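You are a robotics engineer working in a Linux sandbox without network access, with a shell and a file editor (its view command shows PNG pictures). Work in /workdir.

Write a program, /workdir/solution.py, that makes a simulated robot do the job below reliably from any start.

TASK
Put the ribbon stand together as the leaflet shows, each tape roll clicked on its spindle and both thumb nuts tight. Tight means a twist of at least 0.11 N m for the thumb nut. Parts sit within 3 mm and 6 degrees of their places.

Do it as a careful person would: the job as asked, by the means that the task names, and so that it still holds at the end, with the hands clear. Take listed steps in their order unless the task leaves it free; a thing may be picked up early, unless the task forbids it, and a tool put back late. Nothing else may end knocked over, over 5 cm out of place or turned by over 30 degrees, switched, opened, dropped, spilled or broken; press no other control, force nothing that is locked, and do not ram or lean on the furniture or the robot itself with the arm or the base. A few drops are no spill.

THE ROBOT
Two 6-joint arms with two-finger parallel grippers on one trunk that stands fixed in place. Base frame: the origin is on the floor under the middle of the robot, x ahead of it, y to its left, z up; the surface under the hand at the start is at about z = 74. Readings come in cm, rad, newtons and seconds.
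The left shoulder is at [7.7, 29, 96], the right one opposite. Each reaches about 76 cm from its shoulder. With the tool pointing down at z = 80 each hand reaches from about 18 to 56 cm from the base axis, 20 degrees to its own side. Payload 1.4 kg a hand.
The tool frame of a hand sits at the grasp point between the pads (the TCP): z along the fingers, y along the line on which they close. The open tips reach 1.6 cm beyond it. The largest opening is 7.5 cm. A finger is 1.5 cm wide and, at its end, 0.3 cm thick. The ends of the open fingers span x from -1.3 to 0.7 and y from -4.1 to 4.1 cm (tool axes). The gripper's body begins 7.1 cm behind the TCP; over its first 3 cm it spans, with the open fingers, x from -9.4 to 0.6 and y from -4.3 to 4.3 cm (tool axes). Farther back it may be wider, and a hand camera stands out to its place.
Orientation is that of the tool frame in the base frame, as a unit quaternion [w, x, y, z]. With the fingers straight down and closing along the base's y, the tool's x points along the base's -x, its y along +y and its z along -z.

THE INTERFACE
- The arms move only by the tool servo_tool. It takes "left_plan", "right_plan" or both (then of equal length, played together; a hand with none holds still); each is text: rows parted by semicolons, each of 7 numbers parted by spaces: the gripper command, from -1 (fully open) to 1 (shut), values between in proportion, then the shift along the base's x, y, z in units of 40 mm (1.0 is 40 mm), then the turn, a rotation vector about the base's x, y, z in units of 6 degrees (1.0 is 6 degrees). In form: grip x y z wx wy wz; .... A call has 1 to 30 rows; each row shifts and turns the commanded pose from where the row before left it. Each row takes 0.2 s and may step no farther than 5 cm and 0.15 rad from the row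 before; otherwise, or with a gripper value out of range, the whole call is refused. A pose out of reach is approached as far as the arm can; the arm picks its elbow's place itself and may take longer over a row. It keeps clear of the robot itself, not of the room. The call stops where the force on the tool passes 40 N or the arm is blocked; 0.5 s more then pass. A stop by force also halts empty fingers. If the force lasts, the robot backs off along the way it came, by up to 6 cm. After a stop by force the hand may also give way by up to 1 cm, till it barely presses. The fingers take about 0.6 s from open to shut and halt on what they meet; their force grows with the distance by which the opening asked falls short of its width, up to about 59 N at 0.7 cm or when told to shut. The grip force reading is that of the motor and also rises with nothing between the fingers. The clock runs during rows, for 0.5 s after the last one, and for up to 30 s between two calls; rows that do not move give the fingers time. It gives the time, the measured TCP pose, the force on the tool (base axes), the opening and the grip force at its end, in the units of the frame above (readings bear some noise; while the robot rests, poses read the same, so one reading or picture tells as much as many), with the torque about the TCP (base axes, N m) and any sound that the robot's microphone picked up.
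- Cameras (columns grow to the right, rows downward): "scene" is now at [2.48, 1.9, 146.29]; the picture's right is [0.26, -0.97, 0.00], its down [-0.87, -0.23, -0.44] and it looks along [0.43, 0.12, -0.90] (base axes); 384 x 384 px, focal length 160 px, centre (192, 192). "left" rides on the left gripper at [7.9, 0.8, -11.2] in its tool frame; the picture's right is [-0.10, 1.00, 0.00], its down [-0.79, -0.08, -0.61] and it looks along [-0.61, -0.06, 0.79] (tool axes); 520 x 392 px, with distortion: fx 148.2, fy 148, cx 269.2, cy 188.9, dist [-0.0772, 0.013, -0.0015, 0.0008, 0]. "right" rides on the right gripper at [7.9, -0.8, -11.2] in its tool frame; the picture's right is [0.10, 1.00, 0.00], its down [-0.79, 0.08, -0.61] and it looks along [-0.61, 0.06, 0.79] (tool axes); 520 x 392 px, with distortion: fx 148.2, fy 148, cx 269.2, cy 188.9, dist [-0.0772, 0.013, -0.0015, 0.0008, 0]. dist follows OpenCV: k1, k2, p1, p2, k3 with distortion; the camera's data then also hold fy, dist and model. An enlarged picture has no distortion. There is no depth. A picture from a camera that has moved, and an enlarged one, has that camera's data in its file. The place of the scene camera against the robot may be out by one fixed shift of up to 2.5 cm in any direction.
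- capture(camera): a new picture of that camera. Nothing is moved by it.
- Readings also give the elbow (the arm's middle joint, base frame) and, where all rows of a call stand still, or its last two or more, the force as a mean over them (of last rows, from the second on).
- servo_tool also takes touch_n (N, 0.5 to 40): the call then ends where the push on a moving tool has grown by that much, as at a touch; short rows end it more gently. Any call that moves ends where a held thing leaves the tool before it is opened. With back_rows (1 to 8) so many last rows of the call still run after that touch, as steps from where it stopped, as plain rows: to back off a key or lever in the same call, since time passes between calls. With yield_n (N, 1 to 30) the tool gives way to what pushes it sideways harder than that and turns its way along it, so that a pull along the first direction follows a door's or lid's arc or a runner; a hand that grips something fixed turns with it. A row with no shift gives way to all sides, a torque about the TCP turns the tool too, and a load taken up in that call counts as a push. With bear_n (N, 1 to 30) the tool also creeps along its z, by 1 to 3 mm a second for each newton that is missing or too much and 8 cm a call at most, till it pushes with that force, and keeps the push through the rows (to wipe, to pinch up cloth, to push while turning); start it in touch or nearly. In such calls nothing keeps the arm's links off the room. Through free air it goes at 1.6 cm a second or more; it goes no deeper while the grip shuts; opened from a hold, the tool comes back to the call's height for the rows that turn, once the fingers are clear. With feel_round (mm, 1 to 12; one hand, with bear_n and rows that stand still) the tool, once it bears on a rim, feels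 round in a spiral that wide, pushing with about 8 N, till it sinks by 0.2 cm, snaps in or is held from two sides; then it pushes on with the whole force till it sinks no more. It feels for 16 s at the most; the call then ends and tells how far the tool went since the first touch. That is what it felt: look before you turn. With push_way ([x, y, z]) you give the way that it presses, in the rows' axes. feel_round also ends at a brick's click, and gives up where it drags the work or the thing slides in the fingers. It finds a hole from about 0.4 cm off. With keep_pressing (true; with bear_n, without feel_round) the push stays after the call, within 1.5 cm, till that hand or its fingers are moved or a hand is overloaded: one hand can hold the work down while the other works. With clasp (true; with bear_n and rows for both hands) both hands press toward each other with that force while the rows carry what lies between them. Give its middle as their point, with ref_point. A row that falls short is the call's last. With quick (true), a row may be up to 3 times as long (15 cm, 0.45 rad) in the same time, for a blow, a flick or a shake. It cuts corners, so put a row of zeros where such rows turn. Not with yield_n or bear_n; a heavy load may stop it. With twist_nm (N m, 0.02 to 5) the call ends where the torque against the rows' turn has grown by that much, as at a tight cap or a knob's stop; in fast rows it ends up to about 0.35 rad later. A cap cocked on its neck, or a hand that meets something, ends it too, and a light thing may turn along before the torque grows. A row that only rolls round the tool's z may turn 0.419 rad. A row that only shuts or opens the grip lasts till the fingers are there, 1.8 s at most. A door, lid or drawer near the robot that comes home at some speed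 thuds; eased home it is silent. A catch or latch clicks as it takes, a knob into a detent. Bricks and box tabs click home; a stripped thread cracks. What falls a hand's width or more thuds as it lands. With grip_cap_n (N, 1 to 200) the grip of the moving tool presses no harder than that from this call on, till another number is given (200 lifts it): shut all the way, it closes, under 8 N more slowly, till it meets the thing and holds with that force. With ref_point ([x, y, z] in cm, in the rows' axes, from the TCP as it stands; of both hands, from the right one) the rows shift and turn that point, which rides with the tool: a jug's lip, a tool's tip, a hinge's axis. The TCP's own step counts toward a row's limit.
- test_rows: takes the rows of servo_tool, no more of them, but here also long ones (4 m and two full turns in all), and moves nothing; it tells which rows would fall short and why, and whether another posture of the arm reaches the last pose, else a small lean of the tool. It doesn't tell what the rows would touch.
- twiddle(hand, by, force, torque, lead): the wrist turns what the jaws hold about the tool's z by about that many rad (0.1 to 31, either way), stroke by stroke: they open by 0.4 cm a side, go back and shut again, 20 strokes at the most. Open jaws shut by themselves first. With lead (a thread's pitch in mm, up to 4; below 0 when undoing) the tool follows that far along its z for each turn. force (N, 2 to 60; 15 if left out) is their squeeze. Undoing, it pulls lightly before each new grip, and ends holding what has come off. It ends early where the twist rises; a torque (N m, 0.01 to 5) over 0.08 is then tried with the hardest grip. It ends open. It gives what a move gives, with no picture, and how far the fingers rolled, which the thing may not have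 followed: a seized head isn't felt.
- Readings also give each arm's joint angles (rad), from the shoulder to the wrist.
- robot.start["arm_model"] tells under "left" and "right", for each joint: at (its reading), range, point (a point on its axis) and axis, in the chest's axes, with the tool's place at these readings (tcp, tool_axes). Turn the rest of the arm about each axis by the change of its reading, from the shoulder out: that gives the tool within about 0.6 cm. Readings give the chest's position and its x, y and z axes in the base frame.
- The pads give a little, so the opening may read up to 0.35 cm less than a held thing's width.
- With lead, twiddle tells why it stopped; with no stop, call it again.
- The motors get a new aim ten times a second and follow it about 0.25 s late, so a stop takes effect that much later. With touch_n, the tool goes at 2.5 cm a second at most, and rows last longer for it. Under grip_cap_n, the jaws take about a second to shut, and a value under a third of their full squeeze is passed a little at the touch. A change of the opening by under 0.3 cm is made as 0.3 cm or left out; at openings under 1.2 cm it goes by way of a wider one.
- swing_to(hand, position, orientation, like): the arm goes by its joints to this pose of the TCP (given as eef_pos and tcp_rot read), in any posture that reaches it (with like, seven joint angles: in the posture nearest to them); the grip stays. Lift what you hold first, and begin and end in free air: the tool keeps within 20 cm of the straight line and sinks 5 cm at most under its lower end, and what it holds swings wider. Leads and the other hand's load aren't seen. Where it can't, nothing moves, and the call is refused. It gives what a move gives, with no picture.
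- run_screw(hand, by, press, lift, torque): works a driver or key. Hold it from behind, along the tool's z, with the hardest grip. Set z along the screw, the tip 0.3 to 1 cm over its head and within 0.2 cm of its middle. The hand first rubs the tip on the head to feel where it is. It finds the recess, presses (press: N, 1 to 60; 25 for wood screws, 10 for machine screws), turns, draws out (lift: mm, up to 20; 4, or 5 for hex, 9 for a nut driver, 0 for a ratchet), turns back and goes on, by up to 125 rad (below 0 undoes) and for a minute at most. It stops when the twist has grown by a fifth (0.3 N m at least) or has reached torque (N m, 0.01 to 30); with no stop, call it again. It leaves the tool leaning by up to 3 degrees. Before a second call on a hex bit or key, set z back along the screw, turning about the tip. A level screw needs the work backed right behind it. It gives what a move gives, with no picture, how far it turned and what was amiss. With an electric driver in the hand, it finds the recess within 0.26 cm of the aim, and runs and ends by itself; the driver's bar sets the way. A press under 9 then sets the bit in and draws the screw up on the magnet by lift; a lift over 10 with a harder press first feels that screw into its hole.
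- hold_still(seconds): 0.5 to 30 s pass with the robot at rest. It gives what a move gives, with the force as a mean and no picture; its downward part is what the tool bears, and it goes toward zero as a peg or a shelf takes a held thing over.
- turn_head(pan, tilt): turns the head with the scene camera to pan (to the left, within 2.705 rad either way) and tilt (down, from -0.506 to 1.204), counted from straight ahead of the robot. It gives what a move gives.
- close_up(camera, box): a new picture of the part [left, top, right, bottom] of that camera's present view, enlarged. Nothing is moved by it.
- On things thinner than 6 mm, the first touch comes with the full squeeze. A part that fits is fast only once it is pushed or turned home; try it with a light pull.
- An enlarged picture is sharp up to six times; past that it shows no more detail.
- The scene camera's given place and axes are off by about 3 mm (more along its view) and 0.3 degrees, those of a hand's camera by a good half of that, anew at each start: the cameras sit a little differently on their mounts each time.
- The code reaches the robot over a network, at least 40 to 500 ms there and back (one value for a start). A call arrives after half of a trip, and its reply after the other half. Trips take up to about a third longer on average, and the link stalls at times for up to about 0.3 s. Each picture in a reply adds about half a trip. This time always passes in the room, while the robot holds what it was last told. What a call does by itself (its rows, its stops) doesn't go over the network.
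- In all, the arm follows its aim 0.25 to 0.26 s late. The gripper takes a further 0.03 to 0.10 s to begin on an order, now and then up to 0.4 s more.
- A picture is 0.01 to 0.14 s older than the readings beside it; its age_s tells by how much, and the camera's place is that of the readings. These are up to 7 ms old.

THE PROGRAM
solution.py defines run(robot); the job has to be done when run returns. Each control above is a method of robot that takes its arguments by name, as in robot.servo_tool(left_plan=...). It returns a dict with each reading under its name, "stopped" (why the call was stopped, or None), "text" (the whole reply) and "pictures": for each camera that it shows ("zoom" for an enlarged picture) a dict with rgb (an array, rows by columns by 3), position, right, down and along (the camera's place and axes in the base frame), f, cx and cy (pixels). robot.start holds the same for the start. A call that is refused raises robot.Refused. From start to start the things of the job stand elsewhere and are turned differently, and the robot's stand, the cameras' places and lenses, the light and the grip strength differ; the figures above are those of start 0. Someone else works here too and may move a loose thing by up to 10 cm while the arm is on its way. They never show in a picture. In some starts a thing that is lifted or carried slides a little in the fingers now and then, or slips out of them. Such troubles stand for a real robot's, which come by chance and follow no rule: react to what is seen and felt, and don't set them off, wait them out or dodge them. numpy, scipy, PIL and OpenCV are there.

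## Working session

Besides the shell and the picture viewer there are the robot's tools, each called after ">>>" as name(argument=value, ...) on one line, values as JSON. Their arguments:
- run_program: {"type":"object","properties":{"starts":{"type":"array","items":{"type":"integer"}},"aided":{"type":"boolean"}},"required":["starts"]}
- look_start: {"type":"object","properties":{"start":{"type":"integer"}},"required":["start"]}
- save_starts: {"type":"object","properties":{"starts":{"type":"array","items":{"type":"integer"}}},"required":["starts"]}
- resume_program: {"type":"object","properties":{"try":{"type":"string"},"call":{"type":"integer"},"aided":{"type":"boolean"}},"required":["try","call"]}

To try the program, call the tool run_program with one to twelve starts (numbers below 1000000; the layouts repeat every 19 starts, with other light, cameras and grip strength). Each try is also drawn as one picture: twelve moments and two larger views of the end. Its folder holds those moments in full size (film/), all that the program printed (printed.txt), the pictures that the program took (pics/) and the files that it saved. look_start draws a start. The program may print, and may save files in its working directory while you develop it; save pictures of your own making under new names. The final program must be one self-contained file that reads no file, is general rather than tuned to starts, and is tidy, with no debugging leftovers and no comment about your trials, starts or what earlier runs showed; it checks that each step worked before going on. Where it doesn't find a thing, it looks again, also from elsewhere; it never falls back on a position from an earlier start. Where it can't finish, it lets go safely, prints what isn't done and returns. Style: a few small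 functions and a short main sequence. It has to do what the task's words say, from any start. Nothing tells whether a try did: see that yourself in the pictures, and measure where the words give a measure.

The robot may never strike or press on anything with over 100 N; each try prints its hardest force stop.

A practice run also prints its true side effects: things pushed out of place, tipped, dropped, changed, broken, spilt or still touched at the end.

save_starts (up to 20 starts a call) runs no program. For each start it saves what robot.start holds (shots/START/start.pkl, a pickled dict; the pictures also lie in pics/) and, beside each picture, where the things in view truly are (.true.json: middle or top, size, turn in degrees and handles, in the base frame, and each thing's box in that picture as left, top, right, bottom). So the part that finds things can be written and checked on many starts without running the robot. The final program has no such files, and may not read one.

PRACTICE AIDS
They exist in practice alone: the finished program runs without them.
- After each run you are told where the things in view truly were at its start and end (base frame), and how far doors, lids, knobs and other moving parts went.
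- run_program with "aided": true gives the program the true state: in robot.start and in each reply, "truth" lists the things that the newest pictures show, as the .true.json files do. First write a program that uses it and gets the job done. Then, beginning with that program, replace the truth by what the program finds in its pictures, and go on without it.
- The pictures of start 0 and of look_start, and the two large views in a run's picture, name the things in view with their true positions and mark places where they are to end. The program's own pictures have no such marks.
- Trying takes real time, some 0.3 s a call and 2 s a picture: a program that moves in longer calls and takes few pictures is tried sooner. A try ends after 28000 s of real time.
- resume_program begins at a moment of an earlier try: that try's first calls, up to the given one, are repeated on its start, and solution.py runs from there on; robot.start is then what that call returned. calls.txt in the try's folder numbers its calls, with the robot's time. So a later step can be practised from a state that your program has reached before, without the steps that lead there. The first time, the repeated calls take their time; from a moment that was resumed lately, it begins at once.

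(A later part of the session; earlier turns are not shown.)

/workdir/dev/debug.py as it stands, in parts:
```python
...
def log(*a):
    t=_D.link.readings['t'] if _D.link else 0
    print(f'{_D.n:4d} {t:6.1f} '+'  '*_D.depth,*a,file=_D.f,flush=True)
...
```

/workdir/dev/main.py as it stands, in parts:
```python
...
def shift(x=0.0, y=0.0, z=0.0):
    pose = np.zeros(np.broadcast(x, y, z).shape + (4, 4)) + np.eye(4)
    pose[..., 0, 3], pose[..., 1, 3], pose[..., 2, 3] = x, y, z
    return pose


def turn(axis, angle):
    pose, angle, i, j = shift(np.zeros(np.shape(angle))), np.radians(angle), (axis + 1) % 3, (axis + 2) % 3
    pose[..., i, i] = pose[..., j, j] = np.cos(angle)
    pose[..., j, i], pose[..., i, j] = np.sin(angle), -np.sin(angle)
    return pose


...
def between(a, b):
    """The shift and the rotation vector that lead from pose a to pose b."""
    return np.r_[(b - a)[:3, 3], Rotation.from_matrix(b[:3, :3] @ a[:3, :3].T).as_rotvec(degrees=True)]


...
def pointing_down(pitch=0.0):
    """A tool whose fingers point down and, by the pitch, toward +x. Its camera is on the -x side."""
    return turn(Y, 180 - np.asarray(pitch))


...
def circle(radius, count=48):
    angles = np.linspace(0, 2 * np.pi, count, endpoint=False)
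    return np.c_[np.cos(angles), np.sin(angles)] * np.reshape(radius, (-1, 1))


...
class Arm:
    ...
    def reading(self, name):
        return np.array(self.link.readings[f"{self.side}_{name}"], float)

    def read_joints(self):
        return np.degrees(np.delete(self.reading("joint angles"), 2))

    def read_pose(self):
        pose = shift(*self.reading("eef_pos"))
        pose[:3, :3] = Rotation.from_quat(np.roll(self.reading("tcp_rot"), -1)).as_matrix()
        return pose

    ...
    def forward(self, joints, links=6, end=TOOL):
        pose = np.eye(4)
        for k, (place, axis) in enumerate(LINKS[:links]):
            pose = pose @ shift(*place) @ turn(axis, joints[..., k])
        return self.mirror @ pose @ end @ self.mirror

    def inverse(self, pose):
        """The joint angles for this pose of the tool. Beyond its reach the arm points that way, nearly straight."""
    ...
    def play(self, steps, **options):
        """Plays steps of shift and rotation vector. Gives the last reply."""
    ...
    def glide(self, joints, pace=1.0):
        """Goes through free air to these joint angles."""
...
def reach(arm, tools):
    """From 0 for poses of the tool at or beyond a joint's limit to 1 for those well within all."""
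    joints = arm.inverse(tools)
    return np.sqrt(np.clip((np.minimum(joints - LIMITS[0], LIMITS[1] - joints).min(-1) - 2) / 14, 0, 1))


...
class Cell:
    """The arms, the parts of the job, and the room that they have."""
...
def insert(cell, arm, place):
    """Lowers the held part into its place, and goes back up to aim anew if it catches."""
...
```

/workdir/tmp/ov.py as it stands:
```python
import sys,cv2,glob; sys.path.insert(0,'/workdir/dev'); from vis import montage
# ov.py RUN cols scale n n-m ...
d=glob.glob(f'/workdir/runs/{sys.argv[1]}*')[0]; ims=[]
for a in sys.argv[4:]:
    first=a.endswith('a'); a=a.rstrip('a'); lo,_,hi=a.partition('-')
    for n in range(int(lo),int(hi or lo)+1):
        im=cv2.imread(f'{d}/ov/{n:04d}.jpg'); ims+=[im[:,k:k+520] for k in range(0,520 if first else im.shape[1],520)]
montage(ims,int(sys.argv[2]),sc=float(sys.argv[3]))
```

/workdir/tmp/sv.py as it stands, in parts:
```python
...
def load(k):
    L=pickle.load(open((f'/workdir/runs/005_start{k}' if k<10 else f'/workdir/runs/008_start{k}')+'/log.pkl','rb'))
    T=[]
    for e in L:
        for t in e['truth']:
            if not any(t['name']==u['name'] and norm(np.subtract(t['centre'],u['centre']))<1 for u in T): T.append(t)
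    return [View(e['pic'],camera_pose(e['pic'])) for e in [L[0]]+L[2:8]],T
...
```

View /workdir/runs/030_start6/film.png

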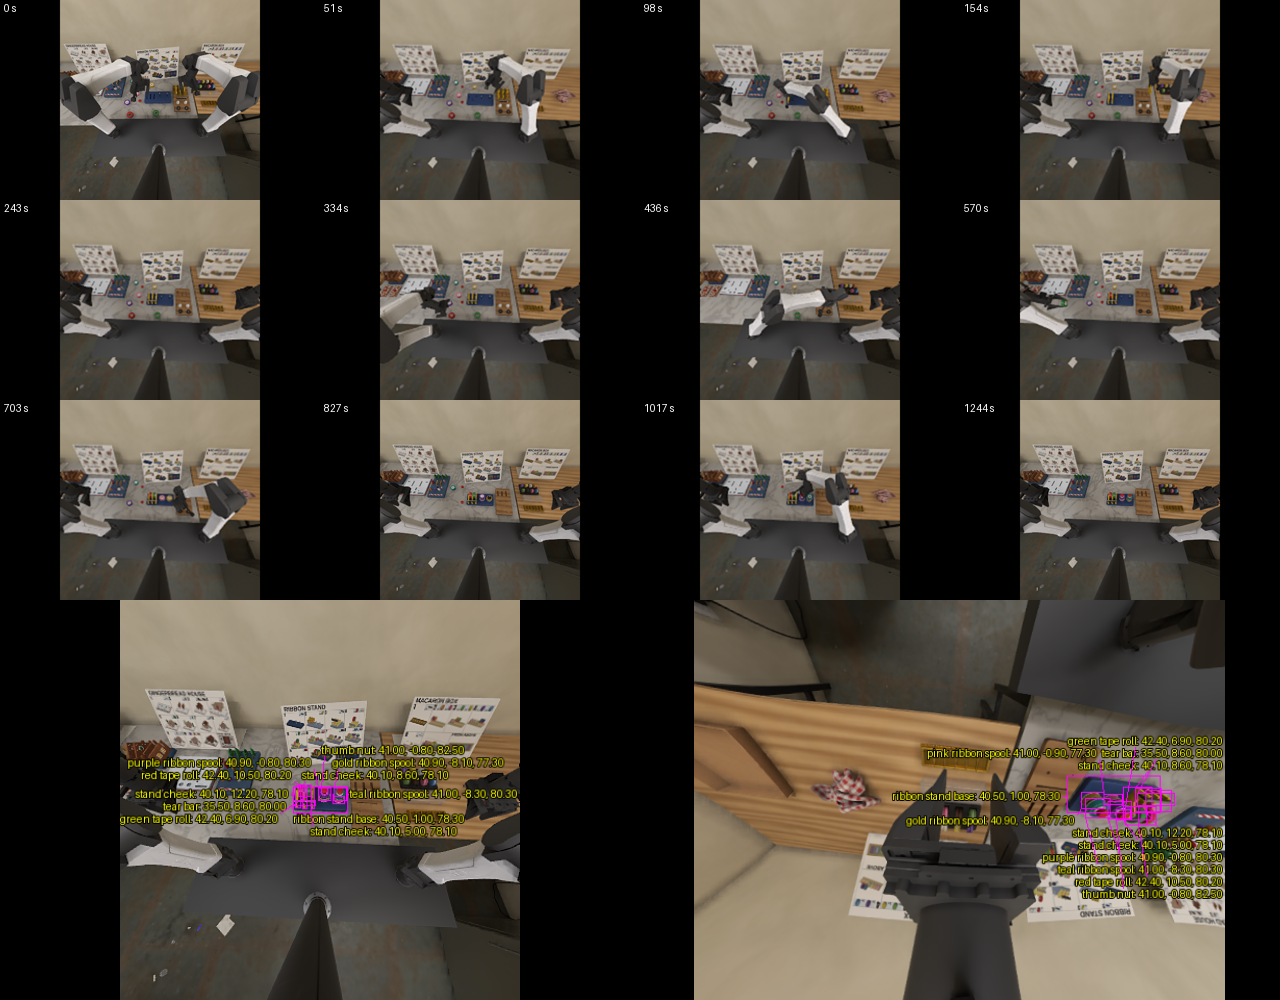

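```bash
cd /workdir && awk '$1>=224 && $1<=262' runs/030_start6/out.txt | cut -c1-230 | head -30; echo ....; awk '$1>=335 && $1<=452' runs/030_start6/out.txt | grep -v cross | cut -c1-200 | head -70
```

```text
 224  237.4    fit#49 base 0.71 d [-0.05  0.01  0.16  0.83  0.5   0.28] | true [40.5, 1.0, 78.3] y-90 t0 err [-0.12 -0.5   0.16]
 224  237.4    fit#50 bar 1 0.78 d [ 0.08 -0.05  0.14  0.18  0.37 -0.3 ] | true [35.5, 8.6, 80.0] y-91 t0 err [ 0.05 -0.47  0.4 ]
 224  237.4  offset [2] bar 1 [0.17 0.51]
 224  237.4  ===== 8 install red roll  real 233
 224  237.4  route [0] red roll left spot None [0.76 0.9  0.29] None
 224  237.4  pick  left red roll 
 225  243.5    cross [1] right err [-0.27  0.17 -0.59  0.7   0.51  0.06] q [-44.   3.  95.  81.  90. -44.]
 227  248.3      TEXT ["left hand out of reach, approached as far as the arm can: row 1 (row 1: the arm would meet the robot's body; short by 0.5 cm and 0.0 rad)"]
 227  248.3    cross [2] left err [-0.12  0.04 -0.58 -0.07  0.12  0.13] q [  6. -11. 153.  36.  70. -84.]
 228  248.3    fit#51 red roll 1.00 d [-0.14  0.02  0.03 -0.16  0.7   0.02] | true [22.4, 26.8, 74.9] y-89 t0 err [ 0.18 -0.23  0.08]
 229  249.4      TEXT ["left hand out of reach, approached as far as the arm can: row 1 (row 1: the arm would meet the robot's body; short by 0.7 cm and 0.0 rad)"]
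 230  250.3      TEXT ["left hand out of reach, approached as far as the arm can: row 1 (row 1: the arm would meet the robot's body; short by 0.8 cm and 0.0 rad)"]
 231  251.3    lower [3] left 4.04 err [-0.1   0.07 -6.27 -0.31  0.43  0.22] F[-0.6  0.9 -2.7]
 232  251.3    fit#52 red roll 1.00 d [0.   0.   0.04 0.01 0.06 0.01] | true [22.4, 26.8, 74.9] y-89 t0 err [ 0.18 -0.23  0.12]
 235  254.2      TEXT ["left hand out of reach, approached as far as the arm can: row 1 (row 1: the arm would meet the robot's body; short by 0.5 cm and 0.0 rad)"]
 236  255.0      TEXT ["left hand out of reach, approached as far as the arm can: row 1 (row 1: the arm would meet the robot's body; short by 0.9 cm and 0.0 rad)"]
 237  255.9      TEXT ["left hand out of reach, approached as far as the arm can: row 1 (row 1: the arm would meet the robot's body; short by 0.9 cm and 0.0 rad)"]
 238  256.9    lower [6] left 5.71 err [ 0.16  0.02 -7.61  0.12 -0.45  0.07] F[-0.6  0.5 -2.5]
 238  256.9  FAILED the fingers don't get down to the red roll
 238  256.9  recover 
 240  259.3    take_stock 
 241  263.4      cross [1] left err [-0.34  0.28 -0.27 -0.24  0.49  0.91] q [-44.   3.  97.  80.  90. -44.]
 248  263.4    take_stock [8] base[40.4  0.4] tray[ 39.3 -23.3] red roll[22.7 26.5] green roll[23.7  2.5] pink spool[44.9 22.9] gold spool[55.8  6.9] purple spool[35.2 31. ] teal spool[61.4 28.7] nut 1[36.9 18.7] nut 2[55.9 20.7] 
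 248  263.4  route [0] red roll right spot None [0.65 0.9  0.24] None
 248  263.4  pick  right red roll 
 251  274.8      TEXT ["right hand out of reach, approached as far as the arm can: row 1 (row 1: the arm would meet the robot's body; short by 2.3 cm and 0.0 rad)"]
 251  274.8    cross [3] right err [ 0.05 -0.35 -2.57 -0.13  0.26  0.02] q [ 72.  64.  42.  45.  81. -16.]
 252  274.8    fit#53 red roll 0.99 d [-0.17  0.27  0.84  1.29  0.45 -0.  ] | true [22.4, 26.8, 74.9] y-89 t0 err [ 0.14 -0.01  0.89]
 253  275.9      TEXT ["right hand out of reach, approached as far as the arm can: row 1 (row 1: the arm would meet the robot's body; short by 0.7 cm and 0.0 rad)"]
 254  276.8      TEXT ["right hand out of reach, approached as far as the arm can: row 1 (row 1: the arm would meet the robot's body; short by 0.7 cm and 0.0 rad)"]
....
 335  359.8    lower [8] left 5.72 err [-0.01  0.24 -6.63  0.25 -0.37  0.12] F[-2.4 -8.2 -0.6]
 335  359.8  FAILED the fingers don't get down to the red roll
 335  359.8  recover 
 337  362.1    take_stock 
 346  370.4    take_stock [9] base[40.4  0.4] tray[ 39.3 -23.3] red roll[22.7 26.5] green roll[23.7  2.5] pink spool[44.9 22.9] gold spool[55.8  6.9] purple spool[35.2 31. ] teal spool[61.4 28.7] nut 
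 346  370.4  route [0] red roll left spot None [0.55 0.9  0.18] None
 346  370.4  pick  left red roll 
 348  375.5    fit#61 red roll 1.00 d [-0.29  0.07  0.17  0.49  0.82  0.02] | true [22.4, 26.8, 74.9] y-89 t0 err [ 0.03 -0.2   0.22]
 351  378.8    lower [3] left -0.00 err [ 0.03 -0.03  0.   -0.04  0.02 -0.  ] F[-0.8  0.   0.2]
 352  378.8    fit#62 red roll 1.00 d [ 0.04  0.04 -0.02  0.02  0.07 -0.  ] | true [22.4, 26.8, 74.9] y-89 t0 err [ 0.08 -0.15  0.2 ]
 354  380.7    lower [2] left -0.03 err [ 0.1   0.02  0.03 -0.05 -0.02 -0.01] F[-0.7  0.1  1.1]
 355  382.3  pick [9] [22.67 26.46 76.22] yaw -30 tilt 13 F[ 0.8 -0.3  1.4] w 5.66
 355  382.3  insert  left 
 361  391.8    fit#63 red roll 0.93 d [ 0.01  0.1   0.02  0.03 -0.11  0.07] | true [33.6, -18.1, 80.5] y120 t1 err [-0.47 -0.69  0.49]
 361  391.8    fit#64 tray 0.65 d [-0.11 -0.11  0.4   1.08  0.21 -0.21] 
 365  396.0    lower [4] left -0.46 err [ 0.02  0.02  0.46 -0.09  0.07  0.07] F[ 2.9 -7.9 -1.1]
 366  396.0    fit#65 red roll 0.95 d [-0.    0.06 -0.15  0.09  0.1  -0.  ] | true [33.8, -18.5, 79.0] y119 t2 err [-0.48 -0.62  0.5 ]
 366  396.0    fit#66 tray 0.62 d [ 0.1  -0.04  0.15 -0.26 -0.31 -0.08] 
 368  398.0    lower [2] left -0.12 err [ 0.03 -0.11  0.12 -0.18 -0.23 -0.21] F[ 2.8 -4.7  0.2]
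 373  402.8    lower [5] left 0.52 err [-0.13 -0.07 -0.78  0.04  0.35 -0.07] F[-3.7  9.1  0.3]
 383  411.4    HEARD snap
 384  412.9  press_on [11] True [ 33.35 -19.22  78.57] yaw 178 tilt 14 F[0.3 0.8 0.8]
 386  416.3  route [0] red roll left spot [26.24 38.39] [0.29 0.72 0.19] 0.7178961271178448
 386  416.3  pick  left red roll 
 390  426.2    fit#67 red roll 0.89 d [-0.02 -0.09  0.39 -0.47 -0.13 -0.01] | true [34.0, -18.6, 77.0] y119 t0 err [-0.58 -0.62  0.39]
 393  429.4    lower [3] left 0.04 err [ 0.07  0.03 -0.04 -0.03  0.13 -0.01] F[-0.4  0.1  0.8]
 394  429.4    fit#68 red roll 0.82 d [-0.08 -0.02 -0.06 -0.1  -0.25 -0.01] | true [34.0, -18.6, 77.0] y119 t0 err [-0.67 -0.63  0.33]
 396  431.4    lower [2] left -0.08 err [-0.01  0.02  0.08 -0.16 -0.01  0.08] F[ 0.1 -0.3  0.5]
 397  432.9  pick [11] [ 32.64 -19.08  77.96] yaw -16 tilt 51 F[0.5 1.9 1.8] w 5.51
 397  432.9  put_down  left 
 400  441.7      TEXT ['left hand out of reach, approached as far as the arm can: row 25 (row 25: joint 4 at its end (1 is at the shoulder); short by 0.9 cm and 0.052 rad)']
 402  443.1    fit#69 red roll 0.80 d [-0.05 -0.2  -0.21  0.91 -0.27 -0.35] | true [25.7, 39.3, 79.8] y178 t89 err [ 0.43 -0.31  0.25]
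 405  446.0    lower [3] left -0.01 err [-0.05 -0.04  0.01 -0.18 -0.03 -0.06] F[-0.4 -1.6 -0.3]
 407  447.8    lower [2] left 0.91 err [-0.06 -0.01 -0.91  0.51 -0.04 -0.08] F[-0.4  0.4  3. ]
 409  450.3  route [0] red roll left spot None [0.82 0.72 0.4 ] None
 409  450.3  pick  left red roll 
 414  460.8    fit#70 red roll 0.87 d [-0.45  0.22  0.    0.3   0.1   0.1 ] | true [25.4, 39.7, 76.8] y176 t90 err [ 0.49 -0.14  0.11]
 419  465.9    lower [5] left -0.05 err [-0.02 -0.06  0.05 -0.15 -0.23 -0.08] F[-0.7  0.7  1.3]
 420  465.9    fit#71 red roll 0.87 d [-0.02  0.01 -0.07  0.02  0.    0.18] | true [25.4, 39.7, 76.8] y176 t90 err [ 0.47 -0.13  0.04]
 422  467.8    lower [2] left -0.06 err [0.11 0.03 0.06 0.12 0.   0.13] F[-0.1  0.3  2.9]
 423  469.4  pick [14] [25.72 39.23 77.72] yaw -95 tilt 12 F[-1.3  0.3  1.2] w 5.51
 423  469.4  insert  left 
 430  480.4    fit#72 red roll 0.81 d [ 0.16  0.01  0.03 -0.19 -0.15  0.01] | true [42.5, 10.6, 86.0] y0 t90 err [ 0.08 -0.84 -0.09]
 430  480.4    fit#73 base 0.79 d [-0.2  -0.19 -0.14 -0.11  0.39 -0.67] | true [40.5, 1.0, 78.3] y-90 t0 err [-0.3  -0.75 -0.14]
 435  485.3    lower [5] left -0.02 err [-0.1   0.    0.02  0.18  0.17 -0.09] F[0.4 0.3 1. ]
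 436  485.3    fit#74 red roll 0.85 d [-0.06  0.04 -0.03  0.1  -0.06 -0.15] | true [42.3, 10.4, 84.2] y-1 t90 err [ 0.06 -0.83 -0.13]
 436  485.3    fit#75 base 0.78 d [-0.02  0.04 -0.03  0.05  0.09 -0.04] | true [40.5, 1.0, 78.3] y-90 t0 err [-0.3  -0.72 -0.18]
 442  490.8    lower [6] left -0.20 err [ 0.17 -0.01  0.2  -0.21 -0.32  0.08] F[-1.   0.2 -0.3]
 448  496.1    lower [6] left 0.80 err [-0.03  0.26 -0.95  1.67 -0.11  0.13] F[-0.9  1.9  1.9]
 452  498.7    fit#76 base 0.69 d [ 0.04 -0.01 -0.15 -0.17  0.95  0.68] | true [40.5, 1.0, 78.3] y-90 t0 err [-0.23 -0.72 -0.15]
 452  498.7    fit#77 red roll 0.83 d [ 0.06  0.07  0.24  0.32 -0.05 -0.41] | true [42.4, 10.5, 80.2] y0 t90 err [-0.05 -0.84 -0.02]
 452  498.7  offset [2] red roll [0.25 0.52]
 452  498.7  ===== 9 install green roll  real 476
 452  498.7  route [0] green roll right spot None [0.76 0.93 0.71] None
 452  498.7  pick  right green roll 
```

```bash
cd /workdir && awk '$1>=752 && $1<=812' runs/030_start9/out.txt | cut -c1-200 | head -50
```

```text
 752 1028.3    fit#143 base 0.79 d [ 0.05  0.06  0.12  0.09 -0.37 -0.34] | true [36.6, 7.0, 78.3] y-81 t0 err [0.62 0.31 0.12]
 752 1028.3    fit#144 teal spool 0.91 d [ 0.02  0.09  0.09 -1.49  1.04 -0.27] | true [38.6, -2.0, 80.3] y63 t0 err [0.73 0.35 0.21]
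 752 1028.3  offset [2] teal spool [0.16 1.84]
 752 1028.3  ===== 16 install nut 1  real 1047
 752 1028.3  route [0] nut 1 left spot None [0.49 1.   0.39] None
 752 1028.3  pick  left nut 1 
 755 1038.0    cross [3] left err [-0.23  0.07 -0.24  0.31  0.68 -0.39] q [ 32.  62.  51.  39. 104.  25.]
 756 1038.0    fit#145 nut 1 0.71 d [-0.23  0.32  0.22 -0.08 -0.87  4.76] | true [55.3, 0.5, 74.9] y88 t0 err [0.68 0.77 0.17]
 760 1043.5    lower [4] left -0.30 err [ 0.11  0.01  0.3  -0.11 -0.3   0.14] F[-0.2  0.5  0.2]
 761 1043.5    fit#146 nut 1 0.75 d [ 0.   -0.2  -0.15 -0.07 -0.22 -2.71] | true [55.3, 0.5, 74.9] y88 t0 err [0.68 0.56 0.02]
 764 1047.6    lower [3] left -0.09 err [ 0.04  0.05  0.09  0.03 -0.06 -0.05] F[0.  0.5 0.1]
 765 1049.8  pick [13] [55.46  0.99 75.89] yaw -3 tilt 31 F[-2.2  1.6  0.2] w 2.89
 765 1049.8  insert  left 
 768 1056.3    cross [2] left err [-0.16  0.17 -0.47  0.25 -0.38 -0.09] q [ 32.  21. 107.  32.  68. -43.]
 770 1056.3    fit#147 nut 1 0.58 d [ 0.04 -0.29  0.54 -0.88  0.27  1.12] | true [37.4, 4.9, 86.3] y11 t1 err [0.8  0.23 0.36]
 770 1056.3    fit#148 base 0.77 d [ 0.19 -0.01 -0.05 -0.26 -0.21 -0.18] | true [36.6, 7.0, 78.3] y-81 t0 err [ 0.77  0.27 -0.05]
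 775 1063.4    lower [5] left 0.05 err [-0.    0.01 -0.05 -0.2   0.3  -0.03] F[ 1.4 -0.4  1. ]
 776 1063.4    fit#149 nut 1 0.54 d [-0.05  0.09  0.02 -0.76 -0.21  0.41] | true [37.4, 5.5, 83.6] y10 t2 err [0.71 0.2  0.43]
 776 1063.4    fit#150 base 0.68 d [-0.06 -0.11 -0.08  0.06 -0.25  0.1 ] | true [36.6, 7.0, 78.3] y-81 t0 err [ 0.69  0.15 -0.13]
 786 1075.1    lower [10] left 0.56 err [ 0.    0.01 -0.63  0.22 -0.12 -0.07] F[-1.   1.3  4.7]
 789 1076.5    fit#151 nut 1 0.54 d [-0.09  0.11  0.08 -1.98 -0.05 -1.15] | true [37.2, 5.3, 83.6] y9 t1 err [0.73 0.36 0.5 ]
 789 1076.5    fit#152 base 0.79 d [-0.01  0.03 -0.06 -0.17 -0.4  -0.3 ] | true [36.6, 7.0, 78.3] y-81 t0 err [ 0.68  0.18 -0.06]
 792 1081.3    lower [3] left -0.05 err [ 0.09 -0.03  0.05 -0.06 -0.02  0.06] F[-0.7  0.8 -0.6]
 793 1081.3    fit#153 nut 1 0.49 d [ 0.14  0.15  0.11 -0.45 -0.18  0.33] | true [37.3, 5.2, 83.4] y10 t2 err [0.79 0.49 0.61]
 793 1081.3    fit#154 base 0.66 d [ 0.01 -0.06 -0.07 -0.13  0.01  0.38] | true [36.6, 7.0, 78.3] y-81 t0 err [ 0.69  0.13 -0.13]
 811 1101.9    lower [18] left 0.74 err [ 0.01 -0.13 -0.83 -0.3  -0.29  0.21] F[-3.2  5.6  2.5]
```

```bash
cd /workdir && awk '$1>=812' runs/030_start9/out.txt | cut -c1-200 | head -40; python3 tmp/ov.py 030_start9 3 0.9 145 146 147 149 151 153
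```

```text
 814 1103.2    fit#155 nut 1 0.56 d [-0.12  0.23  0.19 -3.09  1.36 -0.44] | true [37.3, 5.2, 83.1] y11 t0 err [0.63 0.62 0.81]
 814 1103.2    fit#156 base 0.72 d [-0.12 -0.13 -0.02 -0.41 -0.25 -0.62] | true [36.6, 7.0, 78.3] y-81 t0 err [ 0.58  0.01 -0.02]
 814 1103.2    lower [0] left -0.08 err [ 0.02 -0.49  0.08  2.41 -1.27  0.06] F[-1.3  4.1 -1.6]
 815 1103.2    fit#157 nut 1 0.52 d [ 0.01  0.03  0.03 -0.24  0.16  0.11] | true [37.3, 5.2, 83.1] y11 t0 err [0.64 0.66 0.84]
 815 1103.2    fit#158 base 0.65 d [ 0.   -0.09 -0.07 -0.14 -0.07  0.36] | true [36.6, 7.0, 78.3] y-81 t0 err [ 0.58 -0.07 -0.09]
 832 1124.3    lower [17] left 0.96 err [ 0.05 -0.29 -1.02 -0.5  -0.37 -0.3 ] F[-4.2 14.   9. ]
 835 1125.4    fit#159 nut 1 0.48 d [-0.01  0.   -0.07  0.47  1.08  0.33] | true [37.4, 5.2, 83.1] y12 t3 err [0.47 0.27 0.84]
 835 1125.4    fit#160 base 0.74 d [-0.09 -0.28 -0.08 -0.92 -0.11 -0.49] | true [36.6, 7.0, 78.3] y-81 t0 err [ 0.51 -0.32 -0.08]
 835 1125.4    lower [0] left -0.01 err [ 0.01 -0.4   0.01 -1.58 -1.51 -1.14] F[-3.2 16.   3. ]
 836 1125.4    fit#161 nut 1 0.48 d [ 0.01  0.04  0.01  0.7  -0.14 -0.45] | true [37.4, 5.2, 83.1] y12 t3 err [0.47 0.31 0.85]
 836 1125.4    fit#162 base 0.59 d [ 0.02 -0.06 -0.06 -0.08 -0.08  0.2 ] | true [36.6, 7.0, 78.3] y-81 t0 err [ 0.52 -0.37 -0.14]
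 853 1146.7    lower [17] left 0.93 err [ 0.04 -0.14 -0.98 -0.57 -0.1   0.  ] F[-3.8 23.1 22.8]
 854 1148.0  FAILED the nut 1 does not go in
 854 1148.0  recover 
 854 1148.0    put_down  left 
 854 1148.0  FAILED the left hand can't get there with the nut 1
 854 1148.0  recover 
 854 1148.0    put_down  left 
 854 1148.0  FAILED the left hand can't get there with the nut 1
 854 1148.0  recover 
 854 1148.0    put_down  left 
 854 1148.0  FAILED the left hand can't get there with the nut 1
 854 1148.0  recover 
 854 1148.0    put_down  left 
 854 1148.0  FAILED the left hand can't get there with the nut 1
 854 1148.0  recover 
 854 1148.0    put_down  left 
 854 1148.0  FAILED the left hand can't get there with the nut 1
 857 1157.2  cross [3] left err [ 0.21  0.17 -0.12  0.04  0.01  0.4 ] q [-44.   2.  97.  80.  90. -45.]
 857 1157.2  END real 1464
```

View /workdir/tmp/a.png

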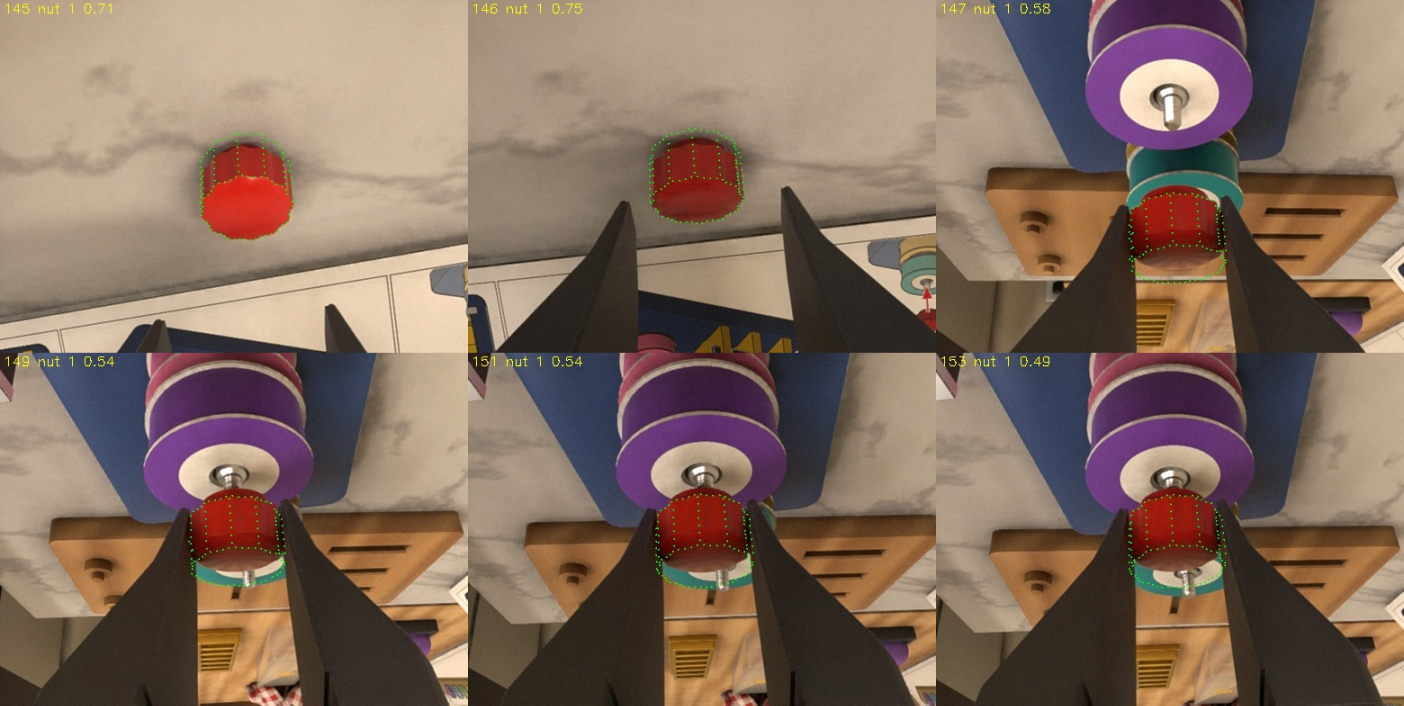

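```bash
cd /workdir && awk '$1>=40 && $1<=187' runs/030_start7/out.txt | grep -v cross | cut -c1-175 | head -64; python3 tmp/ov.py 030_start7 4 0.7 $(grep -B2 "offset .2. bar" runs/030_start7/out.txt | grep -o "fit#[0-9]*" | cut -c5-)
```

```text
  40   60.9  take_stock [9] base[46.7  1.1] tray[ 47.7 -23.5] red roll[32.5  5.8] green roll[32.4 -4.6] pink spool[40.2 25.5] gold spool[34.4 37.3] purple spool[53.1 28.3] tea
  40   60.9  ===== 3 site_base  real 51
  40   60.9  base_site [0] [42.   4.5] -80 ['red roll'] cost 2.9
  40   60.9  route [0] red roll right spot [ 27.   -23.33] [0.76 0.54 0.58] 0.10521808081968659
  40   60.9  pick  right red roll 
  42   75.2    fit#11 red roll 0.09 d [-0.9   2.15  0.1   0.44  0.17  0.18] 
  42   75.2    fit#12 red roll 0.15 d [ 3.77 -1.36 -0.03 -0.17 -0.21 -0.06] 
  42   75.2  FAILED the red roll is not where it was
  42   75.2  recover 
  44   77.9    take_stock 
  52   83.2    take_stock [8] base[46.7  1.1] tray[ 47.7 -23.5] red roll[26.1 10.9] green roll[32.4 -4.6] pink spool[40.2 25.5] gold spool[34.3 37.2] purple spool[53.2 28.3] t
  52   83.2  base_site [0] [42.   4.5] -80 [] cost 1.9
  52   83.2  carry_base  
  52   83.2    pick  right base 
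  55   93.5      fit#13 base 0.82 d [ 0.42  0.17  0.24 -0.01  0.14 -0.34] | true [45.8, 0.0, 78.3] y-92 t0 err [1.32 1.23 0.24]
  58   96.8      lower [3] left -0.48 err [ 0.24  0.17  0.48  0.52 -0.69 -0.03] F[-3.7 -3.2 -0.7]
  59   96.8      fit#14 base 0.81 d [-0.08  0.06  0.    0.08  0.08 -0.01] | true [45.8, 0.0, 78.3] y-92 t0 err [1.24 1.28 0.24]
  63  100.7      lower [4] left -0.04 err [-0.01  0.08  0.04 -0.01 -0.05  0.26] F[4.4 2.6 0.9]
  64  101.8    pick [12] [47.43 -0.55 79.69] yaw -1 tilt 10 F[-2.1 -1.7  0.5] w 0.96
  76  113.5    lower [4] left 1.21 err [ 0.4   0.43 -1.3  -0.56 -0.5  -0.09] F[ -9.   -7.5 -15.6]
  78  115.4    lower [2] left 1.33 err [ 0.24  0.29 -1.25 -0.79 -0.06 -0.44] F[ -1.6  -2.6 -14.9]
  80  117.2    lower [2] left 1.16 err [ 0.2   0.26 -1.17 -0.92  0.05 -0.45] F[ -2.4  -3.5 -12.9]
  82  118.9    lower [2] left 1.12 err [ 0.18  0.24 -1.17 -0.78 -0.05 -0.55] F[ -3.3  -4.  -12.3]
  84  120.6    lower [2] left 1.13 err [ 0.19  0.24 -1.18 -0.71  0.17 -0.42] F[  5.3  -0.8 -11.6]
  86  122.4    lower [2] left 1.09 err [ 0.18  0.23 -1.1  -0.58  0.07 -0.41] F[-2.5 -6.3 -8.8]
  88  124.1    lower [2] left 1.07 err [ 0.19  0.21 -1.12 -0.49  0.08 -0.28] F[-4.2 -6.7 -7.9]
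  90  125.9    lower [2] left 1.06 err [ 0.18  0.21 -1.1  -0.49  0.08 -0.28] F[-4.5 -7.4 -5.4]
  92  127.6    lower [2] left 1.05 err [ 0.18  0.2  -1.05 -0.05 -0.24  0.1 ] F[ -8.6 -11.8  -2.7]
  94  130.2  take_stock 
 102  135.6  take_stock [8] base[41.8  3.9] tray[ 47.7 -23.5] red roll[26.1 10.9] green roll[32.4 -4.6] pink spool[40.2 25.5] gold spool[34.3 37.2] purple spool[53.2 28.3] tea
 102  135.6  ===== 4 install cheek 1  real 108
 102  135.6  route [0] cheek 1 right spot None [0.82 1.   0.59] None
 102  135.6  pick  right cheek 1 
 104  142.0    fit#15 cheek 1 0.88 d [ 0.17 -0.01 -0.06  0.2  -0.12 -0.23] | true [54.0, -20.0, 77.7] y-95 t0 err [ 1.54  1.31 -0.01]
 108  146.3    lower [4] left -0.02 err [ 0.13 -0.14  0.02 -0.03  0.18 -0.17] F[-5.  -2.1  1. ]
 109  146.3    fit#16 cheek 1 0.86 d [ 0.06 -0.03  0.04 -0.01 -0.29 -0.06] | true [54.0, -20.0, 77.7] y-95 t0 err [1.59 1.28 0.02]
 111  148.4    lower [2] left -0.01 err [ 0.03  0.06  0.01  0.02 -0.25  0.02] F[-5.4 -0.5  0.9]
 112  149.4  pick [10] [ 56.4  -18.8   79.22] yaw -4 tilt 30 F[ 0.3 -0.1  3.1] w 0.96
 112  149.4  insert  right 
 118  156.6    fit#17 cheek 1 0.75 d [-0.48 -0.52 -0.19 -1.16 -0.79 -0.29] | true [38.8, 13.2, 81.0] y-83 t2 err [0.54 1.15 0.81]
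 118  156.6    fit#18 base 0.81 d [ 0.01  0.39  0.44  1.04 -0.17 -0.07] | true [41.1, 2.9, 78.3] y-83 t0 err [0.72 1.29 0.44]
 121  159.8    lower [3] left 0.05 err [-0.09 -0.09 -0.05 -0.36  0.33  0.3 ] F[ 4.7  8.  -0.8]
 122  159.8    fit#19 cheek 1 0.74 d [ 0.04  0.18  0.01 -0.    2.22  0.3 ] | true [39.5, 14.5, 80.0] y-83 t1 err [0.56 1.   0.62]
 122  159.8    fit#20 base 0.90 d [ 0.14 -0.26 -0.04 -0.25  0.44 -0.41] | true [41.1, 2.9, 78.3] y-83 t0 err [0.89 1.06 0.4 ]
 137  173.4    lower [15] left 0.10 err [-0.04  0.05 -0.36  0.14  0.12 -0.04] F[-2.8 -4.1 -0.1]
 140  176.2    lower [3] left 1.50 err [-0.23 -0.04 -1.57  0.18  1.31 -0.05] F[-5.1 -7.4  2.2]
 143  177.2    fit#21 cheek 1 0.76 d [0.14 0.16 0.12 0.18 0.83 0.01] | true [39.1, 14.0, 80.0] y-84 t1 err [0.51 1.01 0.37]
 143  177.2    fit#22 base 0.87 d [-0.12  0.01  0.34  0.72  0.38  0.23] | true [41.1, 2.9, 78.3] y-83 t0 err [0.78 1.07 0.33]
 143  177.2    lower [0] left -0.06 err [ 0.25  0.    0.06  0.12 -2.81  0.3 ] F[-4.7 -6.9 -0.3]
 144  177.2    fit#23 cheek 1 0.73 d [ 0.02 -0.01  0.01 -0.27  0.08  0.17] | true [39.1, 14.0, 80.0] y-84 t1 err [0.53 1.01 0.38]
 144  177.2    fit#24 base 0.86 d [ 0.03 -0.01  0.01 -0.02  0.05  0.03] | true [41.1, 2.9, 78.3] y-83 t0 err [0.82 1.06 0.35]
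 162  194.3    lower [18] left 0.28 err [ 0.25  0.16 -0.49  0.71 -0.61  0.09] F[-3.5 -7.2 -0.8]
 165  195.3    fit#25 cheek 1 0.77 d [-0.04  0.03  0.17  0.62 -1.55 -0.14] | true [39.1, 13.5, 80.2] y-84 t1 err [0.4  1.06 0.58]
 165  195.3    fit#26 base 0.87 d [-0.08  0.03  0.37  0.83  0.32  0.07] | true [41.1, 2.9, 78.3] y-83 t0 err [0.73 1.08 0.37]
 168  198.8    lower [3] left -0.11 err [ 0.2  -0.14  0.11 -0.16  0.03 -0.21] F[ 4.4  6.  -1.1]
 169  198.8    fit#27 cheek 1 0.78 d [ 0.05 -0.11 -0.1  -0.17  0.3  -0.26] | true [39.2, 14.1, 79.6] y-83 t1 err [0.53 0.96 0.62]
 169  198.8    fit#28 base 0.89 d [ 0.08 -0.07 -0.01 -0.1   0.1  -0.15] | true [41.1, 2.9, 78.3] y-83 t0 err [0.82 1.02 0.36]
 179  208.2    lower [10] left 0.03 err [ 0.03  0.19 -0.03  0.25 -0.16  0.  ] F[0.8 1.  0.2]
 183  211.7    lower [4] left 0.68 err [-0.03  0.11 -0.73  0.31 -0.01 -0.21] F[-4.7 -5.9  2.2]
 187  214.3    fit#29 base 0.85 d [-0.05  0.03  0.36  0.7   0.28 -0.01] | true [41.1, 2.9, 78.3] y-83 t0 err [0.75 1.06 0.36]
 187  214.3    fit#30 cheek 1 0.79 d [ 0.02  0.08 -0.08 -0.3   1.3   0.61] | true [39.4, 14.0, 78.1] y-83 t0 err [0.59 1.08 0.49]
 187  214.3  offset [2] cheek 1 [0.12 1.47]
 187  214.3  ===== 5 install cheek 2  real 202
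 187  214.3  route [0] cheek 2 right spot None [0.87 0.55 0.4 ] None
```

View /workdir/tmp/a.png

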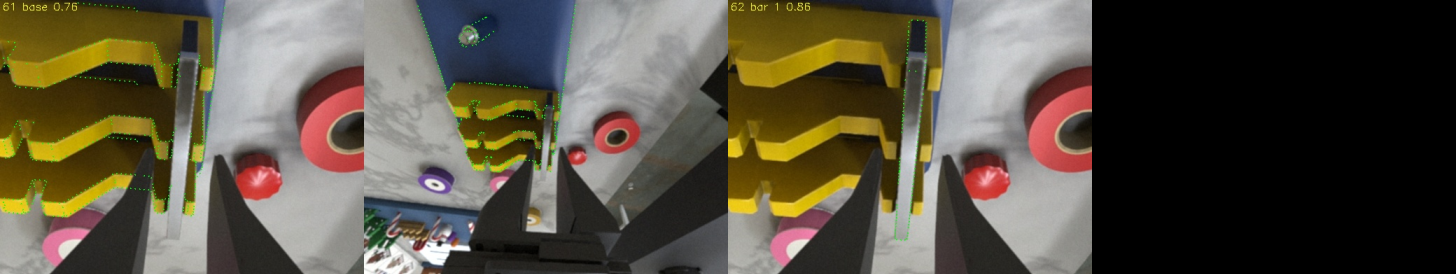

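```bash
cd /workdir
cat > solution.py <<'E'
import sys,pickle; sys.path.insert(0,'/workdir/dev')
from main import *
def run(robot):
    cell=Cell(robot); L,R=cell.arms; out={'fr':[],'gd':[]}
    for a in cell.arms: a.glide(a.inverse(shift(22, 50 if a.side == "left" else -50, 100) @ pointing_down()))
    for arm,T in ((R,shift(40,5,92)@turn(Z,20)@pointing_down(20)),(R,shift(35,-20,92)@pointing_down(0))):
        arm.glide(arm.inverse(T))
        # reset aim via tracking: lead unknown, so log relative
        q=arm.read_joints(); rec=[]
        rng=np.random.default_rng(1)
        seq=[0.12]*14+[-0.12]*16+[0.06]*22+[-.5,-.5,-.5,.5,.5,.5]
        for d in seq:
            q2=q+d*np.array([1,1,-1,1,1,1])*np.array([1,1,1,1.5,2,2]); st=between(arm.forward(q),arm.forward(q2)); q=q2
            arm.play([st]); rec.append((q.copy(),arm.read_joints(),arm.read_pose(),arm.reading('force')))
        out['fr'].append(rec)
    R.glide(R.inverse(shift(22,-50,100)@pointing_down()))
    L.glide(L.inverse(shift(32,15,100)@pointing_down()))
    rng=np.random.default_rng(int(abs(robot.start['left_eef_pos'][0])*1000))
    P=L.read_pose()
    while len(out['gd'])<250:
        T=shift(34,rng.uniform(-15,32),rng.uniform(75.5,86))@turn(Z,rng.uniform(-180,180))@pointing_down(rng.choice([0,0,10,20,30,45,-12,-24]))
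        if reach(L,np.array([shift(x=-14)@T,T])).min()<.3: continue
        hi=shift(z=100-T[2,3])@T
        steps=[between(P,hi),between(hi,T),np.r_[-6,0,0,0,0,0]]+[np.r_[-.5,0,0,0,0,0]]*27
        rows=";".join(" ".join(f"{v:.5f}" for v in (-1,*s[:3]/4,*s[3:]/6)) for s in steps)
        try: t=robot.test_rows(left_plan=rows)['text']
        except robot.Refused as e: t='REF'+str(e)
        out['gd'].append((T,t))
    pickle.dump(out,open('log.pkl','wb'))
E
```

```text
(no output)
```

>>> run_program(starts=[7,9], aided=true)

```text
start 7: the program ran to its end; ended at 162 s after 372 calls; force stops 0; side effects: none; picture: runs/031_start7/film.png
truly, at the start (base frame, cm): ribbon stand base middle [45.8, 0.0, 78.3], turned -92.0 degrees; stand cheek middle [54.0, -20.0, 77.7], turned -95.0 degrees; stand cheek middle [53.6, -24.2, 77.7], turned -95.0 degrees; stand cheek middle [53.2, -28.3, 77.7], turned -95.0 degrees; tear bar middle [44.9, -24.4, 76.5], turned -95.0 degrees; tape spindle middle [40.5, -19.9, 77.0], turned -95.0 degrees; tape spindle middle [39.8, -27.4, 77.0], turned -95.0 degrees; pink ribbon spool middle [40.1, 24.5, 75.1], turned -161.0 degrees; gold ribbon spool middle [34.6, 36.4, 75.1], turned 63.0 degrees; purple ribbon spool middle [53.1, 27.0, 75.1], turned 60.0 degrees; teal ribbon spool middle [61.7, 9.9, 75.1], turned -132.0 degrees; spacer ring middle [34.6, -19.4, 77.0], turned -95.0 degrees; spacer ring middle [33.9, -26.8, 77.0], turned -95.0 degrees; red tape roll middle [31.8, 5.2, 74.9], turned -154.0 degrees; green tape roll middle [31.4, -5.3, 74.9], turned -87.0 degrees; thumb nut middle [29.5, 15.4, 74.9], turned 15.0 degrees
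truly, at the end (base frame, cm): ribbon stand base middle [45.8, 0.0, 78.3], turned -92.0 degrees; stand cheek middle [54.0, -20.0, 77.7], turned -95.0 degrees; stand cheek middle [53.6, -24.2, 77.7], turned -95.0 degrees; stand cheek middle [53.2, -28.3, 77.7], turned -95.0 degrees; tear bar middle [44.9, -24.4, 76.5], turned -95.0 degrees; tape spindle middle [40.5, -19.9, 77.0], turned -95.0 degrees; tape spindle middle [39.8, -27.4, 77.0], turned -95.0 degrees; pink ribbon spool middle [40.1, 24.5, 75.1], turned -161.0 degrees; gold ribbon spool middle [34.6, 36.4, 75.1], turned 63.0 degrees; purple ribbon spool middle [53.1, 27.0, 75.1], turned 60.0 degrees; teal ribbon spool middle [61.7, 9.9, 75.1], turned -132.0 degrees; spacer ring middle [34.6, -19.4, 77.0], turned -95.0 degrees; spacer ring middle [33.9, -26.8, 77.0], turned -95.0 degrees; red tape roll middle [31.8, 5.2, 74.9], turned -154.0 degrees; green tape roll middle [31.4, -5.3, 74.9], turned -87.0 degrees; thumb nut middle [29.5, 15.4, 74.9], turned 15.0 degrees

start 9: the program ran to its end; ended at 248 s after 372 calls; force stops 0; side effects: none; picture: runs/031_start9/film.png
truly, at the start (base frame, cm): ribbon stand base middle [45.5, 6.0, 78.3], turned -90.0 degrees; stand cheek middle [48.3, -12.4, 77.7], turned -90.0 degrees; stand cheek middle [48.3, -16.6, 77.7], turned -90.0 degrees; stand cheek middle [48.3, -20.8, 77.7], turned -90.0 degrees; tear bar middle [39.7, -17.6, 76.5], turned -90.0 degrees; tape spindle middle [34.9, -13.6, 77.0], turned -90.0 degrees; tape spindle middle [34.9, -21.1, 77.0], turned -90.0 degrees; pink ribbon spool middle [60.2, 30.2, 75.1], turned -136.0 degrees; gold ribbon spool middle [25.3, 33.5, 75.1], turned -57.0 degrees; purple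 ribbon spool middle [34.4, 36.0, 75.1], turned -96.0 degrees; teal ribbon spool middle [50.7, 25.6, 75.1], turned -83.0 degrees; spacer ring middle [28.9, -13.6, 77.0], turned -90.0 degrees; spacer ring middle [28.9, -21.1, 77.0], turned -90.0 degrees; red tape roll middle [31.2, 11.1, 74.9], turned -102.0 degrees; green tape roll middle [25.8, 0.5, 74.9], turned -144.0 degrees; thumb nut middle [55.3, 0.5, 74.9], turned 88.0 degrees
truly, at the end (base frame, cm): ribbon stand base middle [45.5, 6.0, 78.3], turned -90.0 degrees; stand cheek middle [48.3, -12.4, 77.7], turned -90.0 degrees; stand cheek middle [48.3, -16.6, 77.7], turned -90.0 degrees; stand cheek middle [48.3, -20.8, 77.7], turned -90.0 degrees; tear bar middle [39.7, -17.6, 76.5], turned -90.0 degrees; tape spindle middle [34.9, -13.6, 77.0], turned -90.0 degrees; tape spindle middle [34.9, -21.1, 77.0], turned -90.0 degrees; pink ribbon spool middle [60.2, 30.2, 75.1], turned -136.0 degrees; gold ribbon spool middle [25.3, 33.5, 75.1], turned -57.0 degrees; purple ribbon spool middle [34.4, 36.0, 75.1], turned -96.0 degrees; teal ribbon spool middle [50.7, 25.6, 75.1], turned -83.0 degrees; spacer ring middle [28.9, -13.6, 77.0], turned -90.0 degrees; spacer ring middle [28.9, -21.1, 77.0], turned -90.0 degrees; red tape roll middle [31.2, 11.1, 74.9], turned -102.0 degrees; green tape roll middle [25.8, 0.5, 74.9], turned -144.0 degrees; thumb nut middle [55.3, 0.5, 74.9], turned 88.0 degrees
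```

```bash
cd /workdir && cat > tmp/fr.py <<'E'
import pickle,numpy as np,sys; sys.path.insert(0,'dev')
import cv2
np.set_printoptions(precision=2,suppress=True,linewidth=200)
img=np.full((4*230,6*240,3),255,np.uint8); r=0
for s in (7,9):
    o=pickle.load(open(f'runs/031_start{s}/log.pkl','rb'))
    for rec in o['fr']:
        c=np.array([x[0] for x in rec]); m=np.array([x[1] for x in rec])
        for j in range(6):
            x=c[:,j]-c[0,j]; y=m[:,j]-m[0,j]; sc=200/max(np.ptp(x),1e-3)
            P=np.c_[j*240+20+(x-x.min())*sc, r*230+215-(y-x.min())*sc].astype(np.int32)
            cv2.polylines(img,[P],False,(0,0,200),1)
            for p in P: cv2.circle(img,tuple(map(int,p)),2,(0,0,0),-1)
            cv2.putText(img,f'{s} J{j+1} span {np.ptp(x):.1f}',(j*240+5,r*230+14),0,.45,(200,0,0),1)
        lag=c-m; sg=np.array([1,1,-1,1,1,1]); print(s,'deadband deg',(lag[9:14].mean(0)-lag[25:30].mean(0))*sg,(lag[44:52].mean(0)-lag[25:30].mean(0))*sg,'sd',lag[44:52].std(0))
        r+=1
cv2.imwrite('tmp/a.png',img)
for T,t in o['gd'][:3]: print(t[:600])
E
python3 tmp/fr.py
```

```text
7 deadband deg [0.45 0.71 0.48 0.53 0.76 0.5 ] [0.23 0.67 0.02 0.12 0.63 0.43] sd [0.09 0.11 0.22 0.2  0.19 0.12]
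7 deadband deg [0.4  0.4  0.19 0.4  0.75 0.78] [0.55 0.71 0.36 0.32 0.81 0.9 ] sd [0.1  0.13 0.26 0.22 0.08 0.12]
9 deadband deg [0.44 0.97 0.76 0.85 0.69 0.5 ] [0.19 0.73 0.21 0.3  0.52 0.32] sd [0.08 0.05 0.12 0.11 0.1  0.13]
9 deadband deg [0.4  0.47 0.27 0.4  0.78 0.57] [0.59 0.48 0.23 0.25 0.73 0.79] sd [0.03 0.09 0.06 0.08 0.09 0.08]
left hand would fall short: row 16, 17, 18, 19, 20, 21, 22, 23, 24, 25, 26, 27, 28, 29, 30 (row 16: the arm would meet the robot's body; short by 0.6 cm and 0.0 rad; no clear posture reaches the last pose from here)
left hand would fall short: row 18, 19, 20, 21, 22, 23, 24, 25, 26, 27, 28, 29, 30 (row 18: the arm would meet the robot's body; short by 0.6 cm and 0.0 rad; no clear posture reaches the last pose from here)
left hand would fall short: row 15, 16, 17, 18, 19, 20, 21, 22, 23, 24, 25, 26, 27, 28, 29, 30 (row 15: the arm would meet the robot's body; short by 0.7 cm and 0.0 rad; no clear posture reaches the last pose from here)
```

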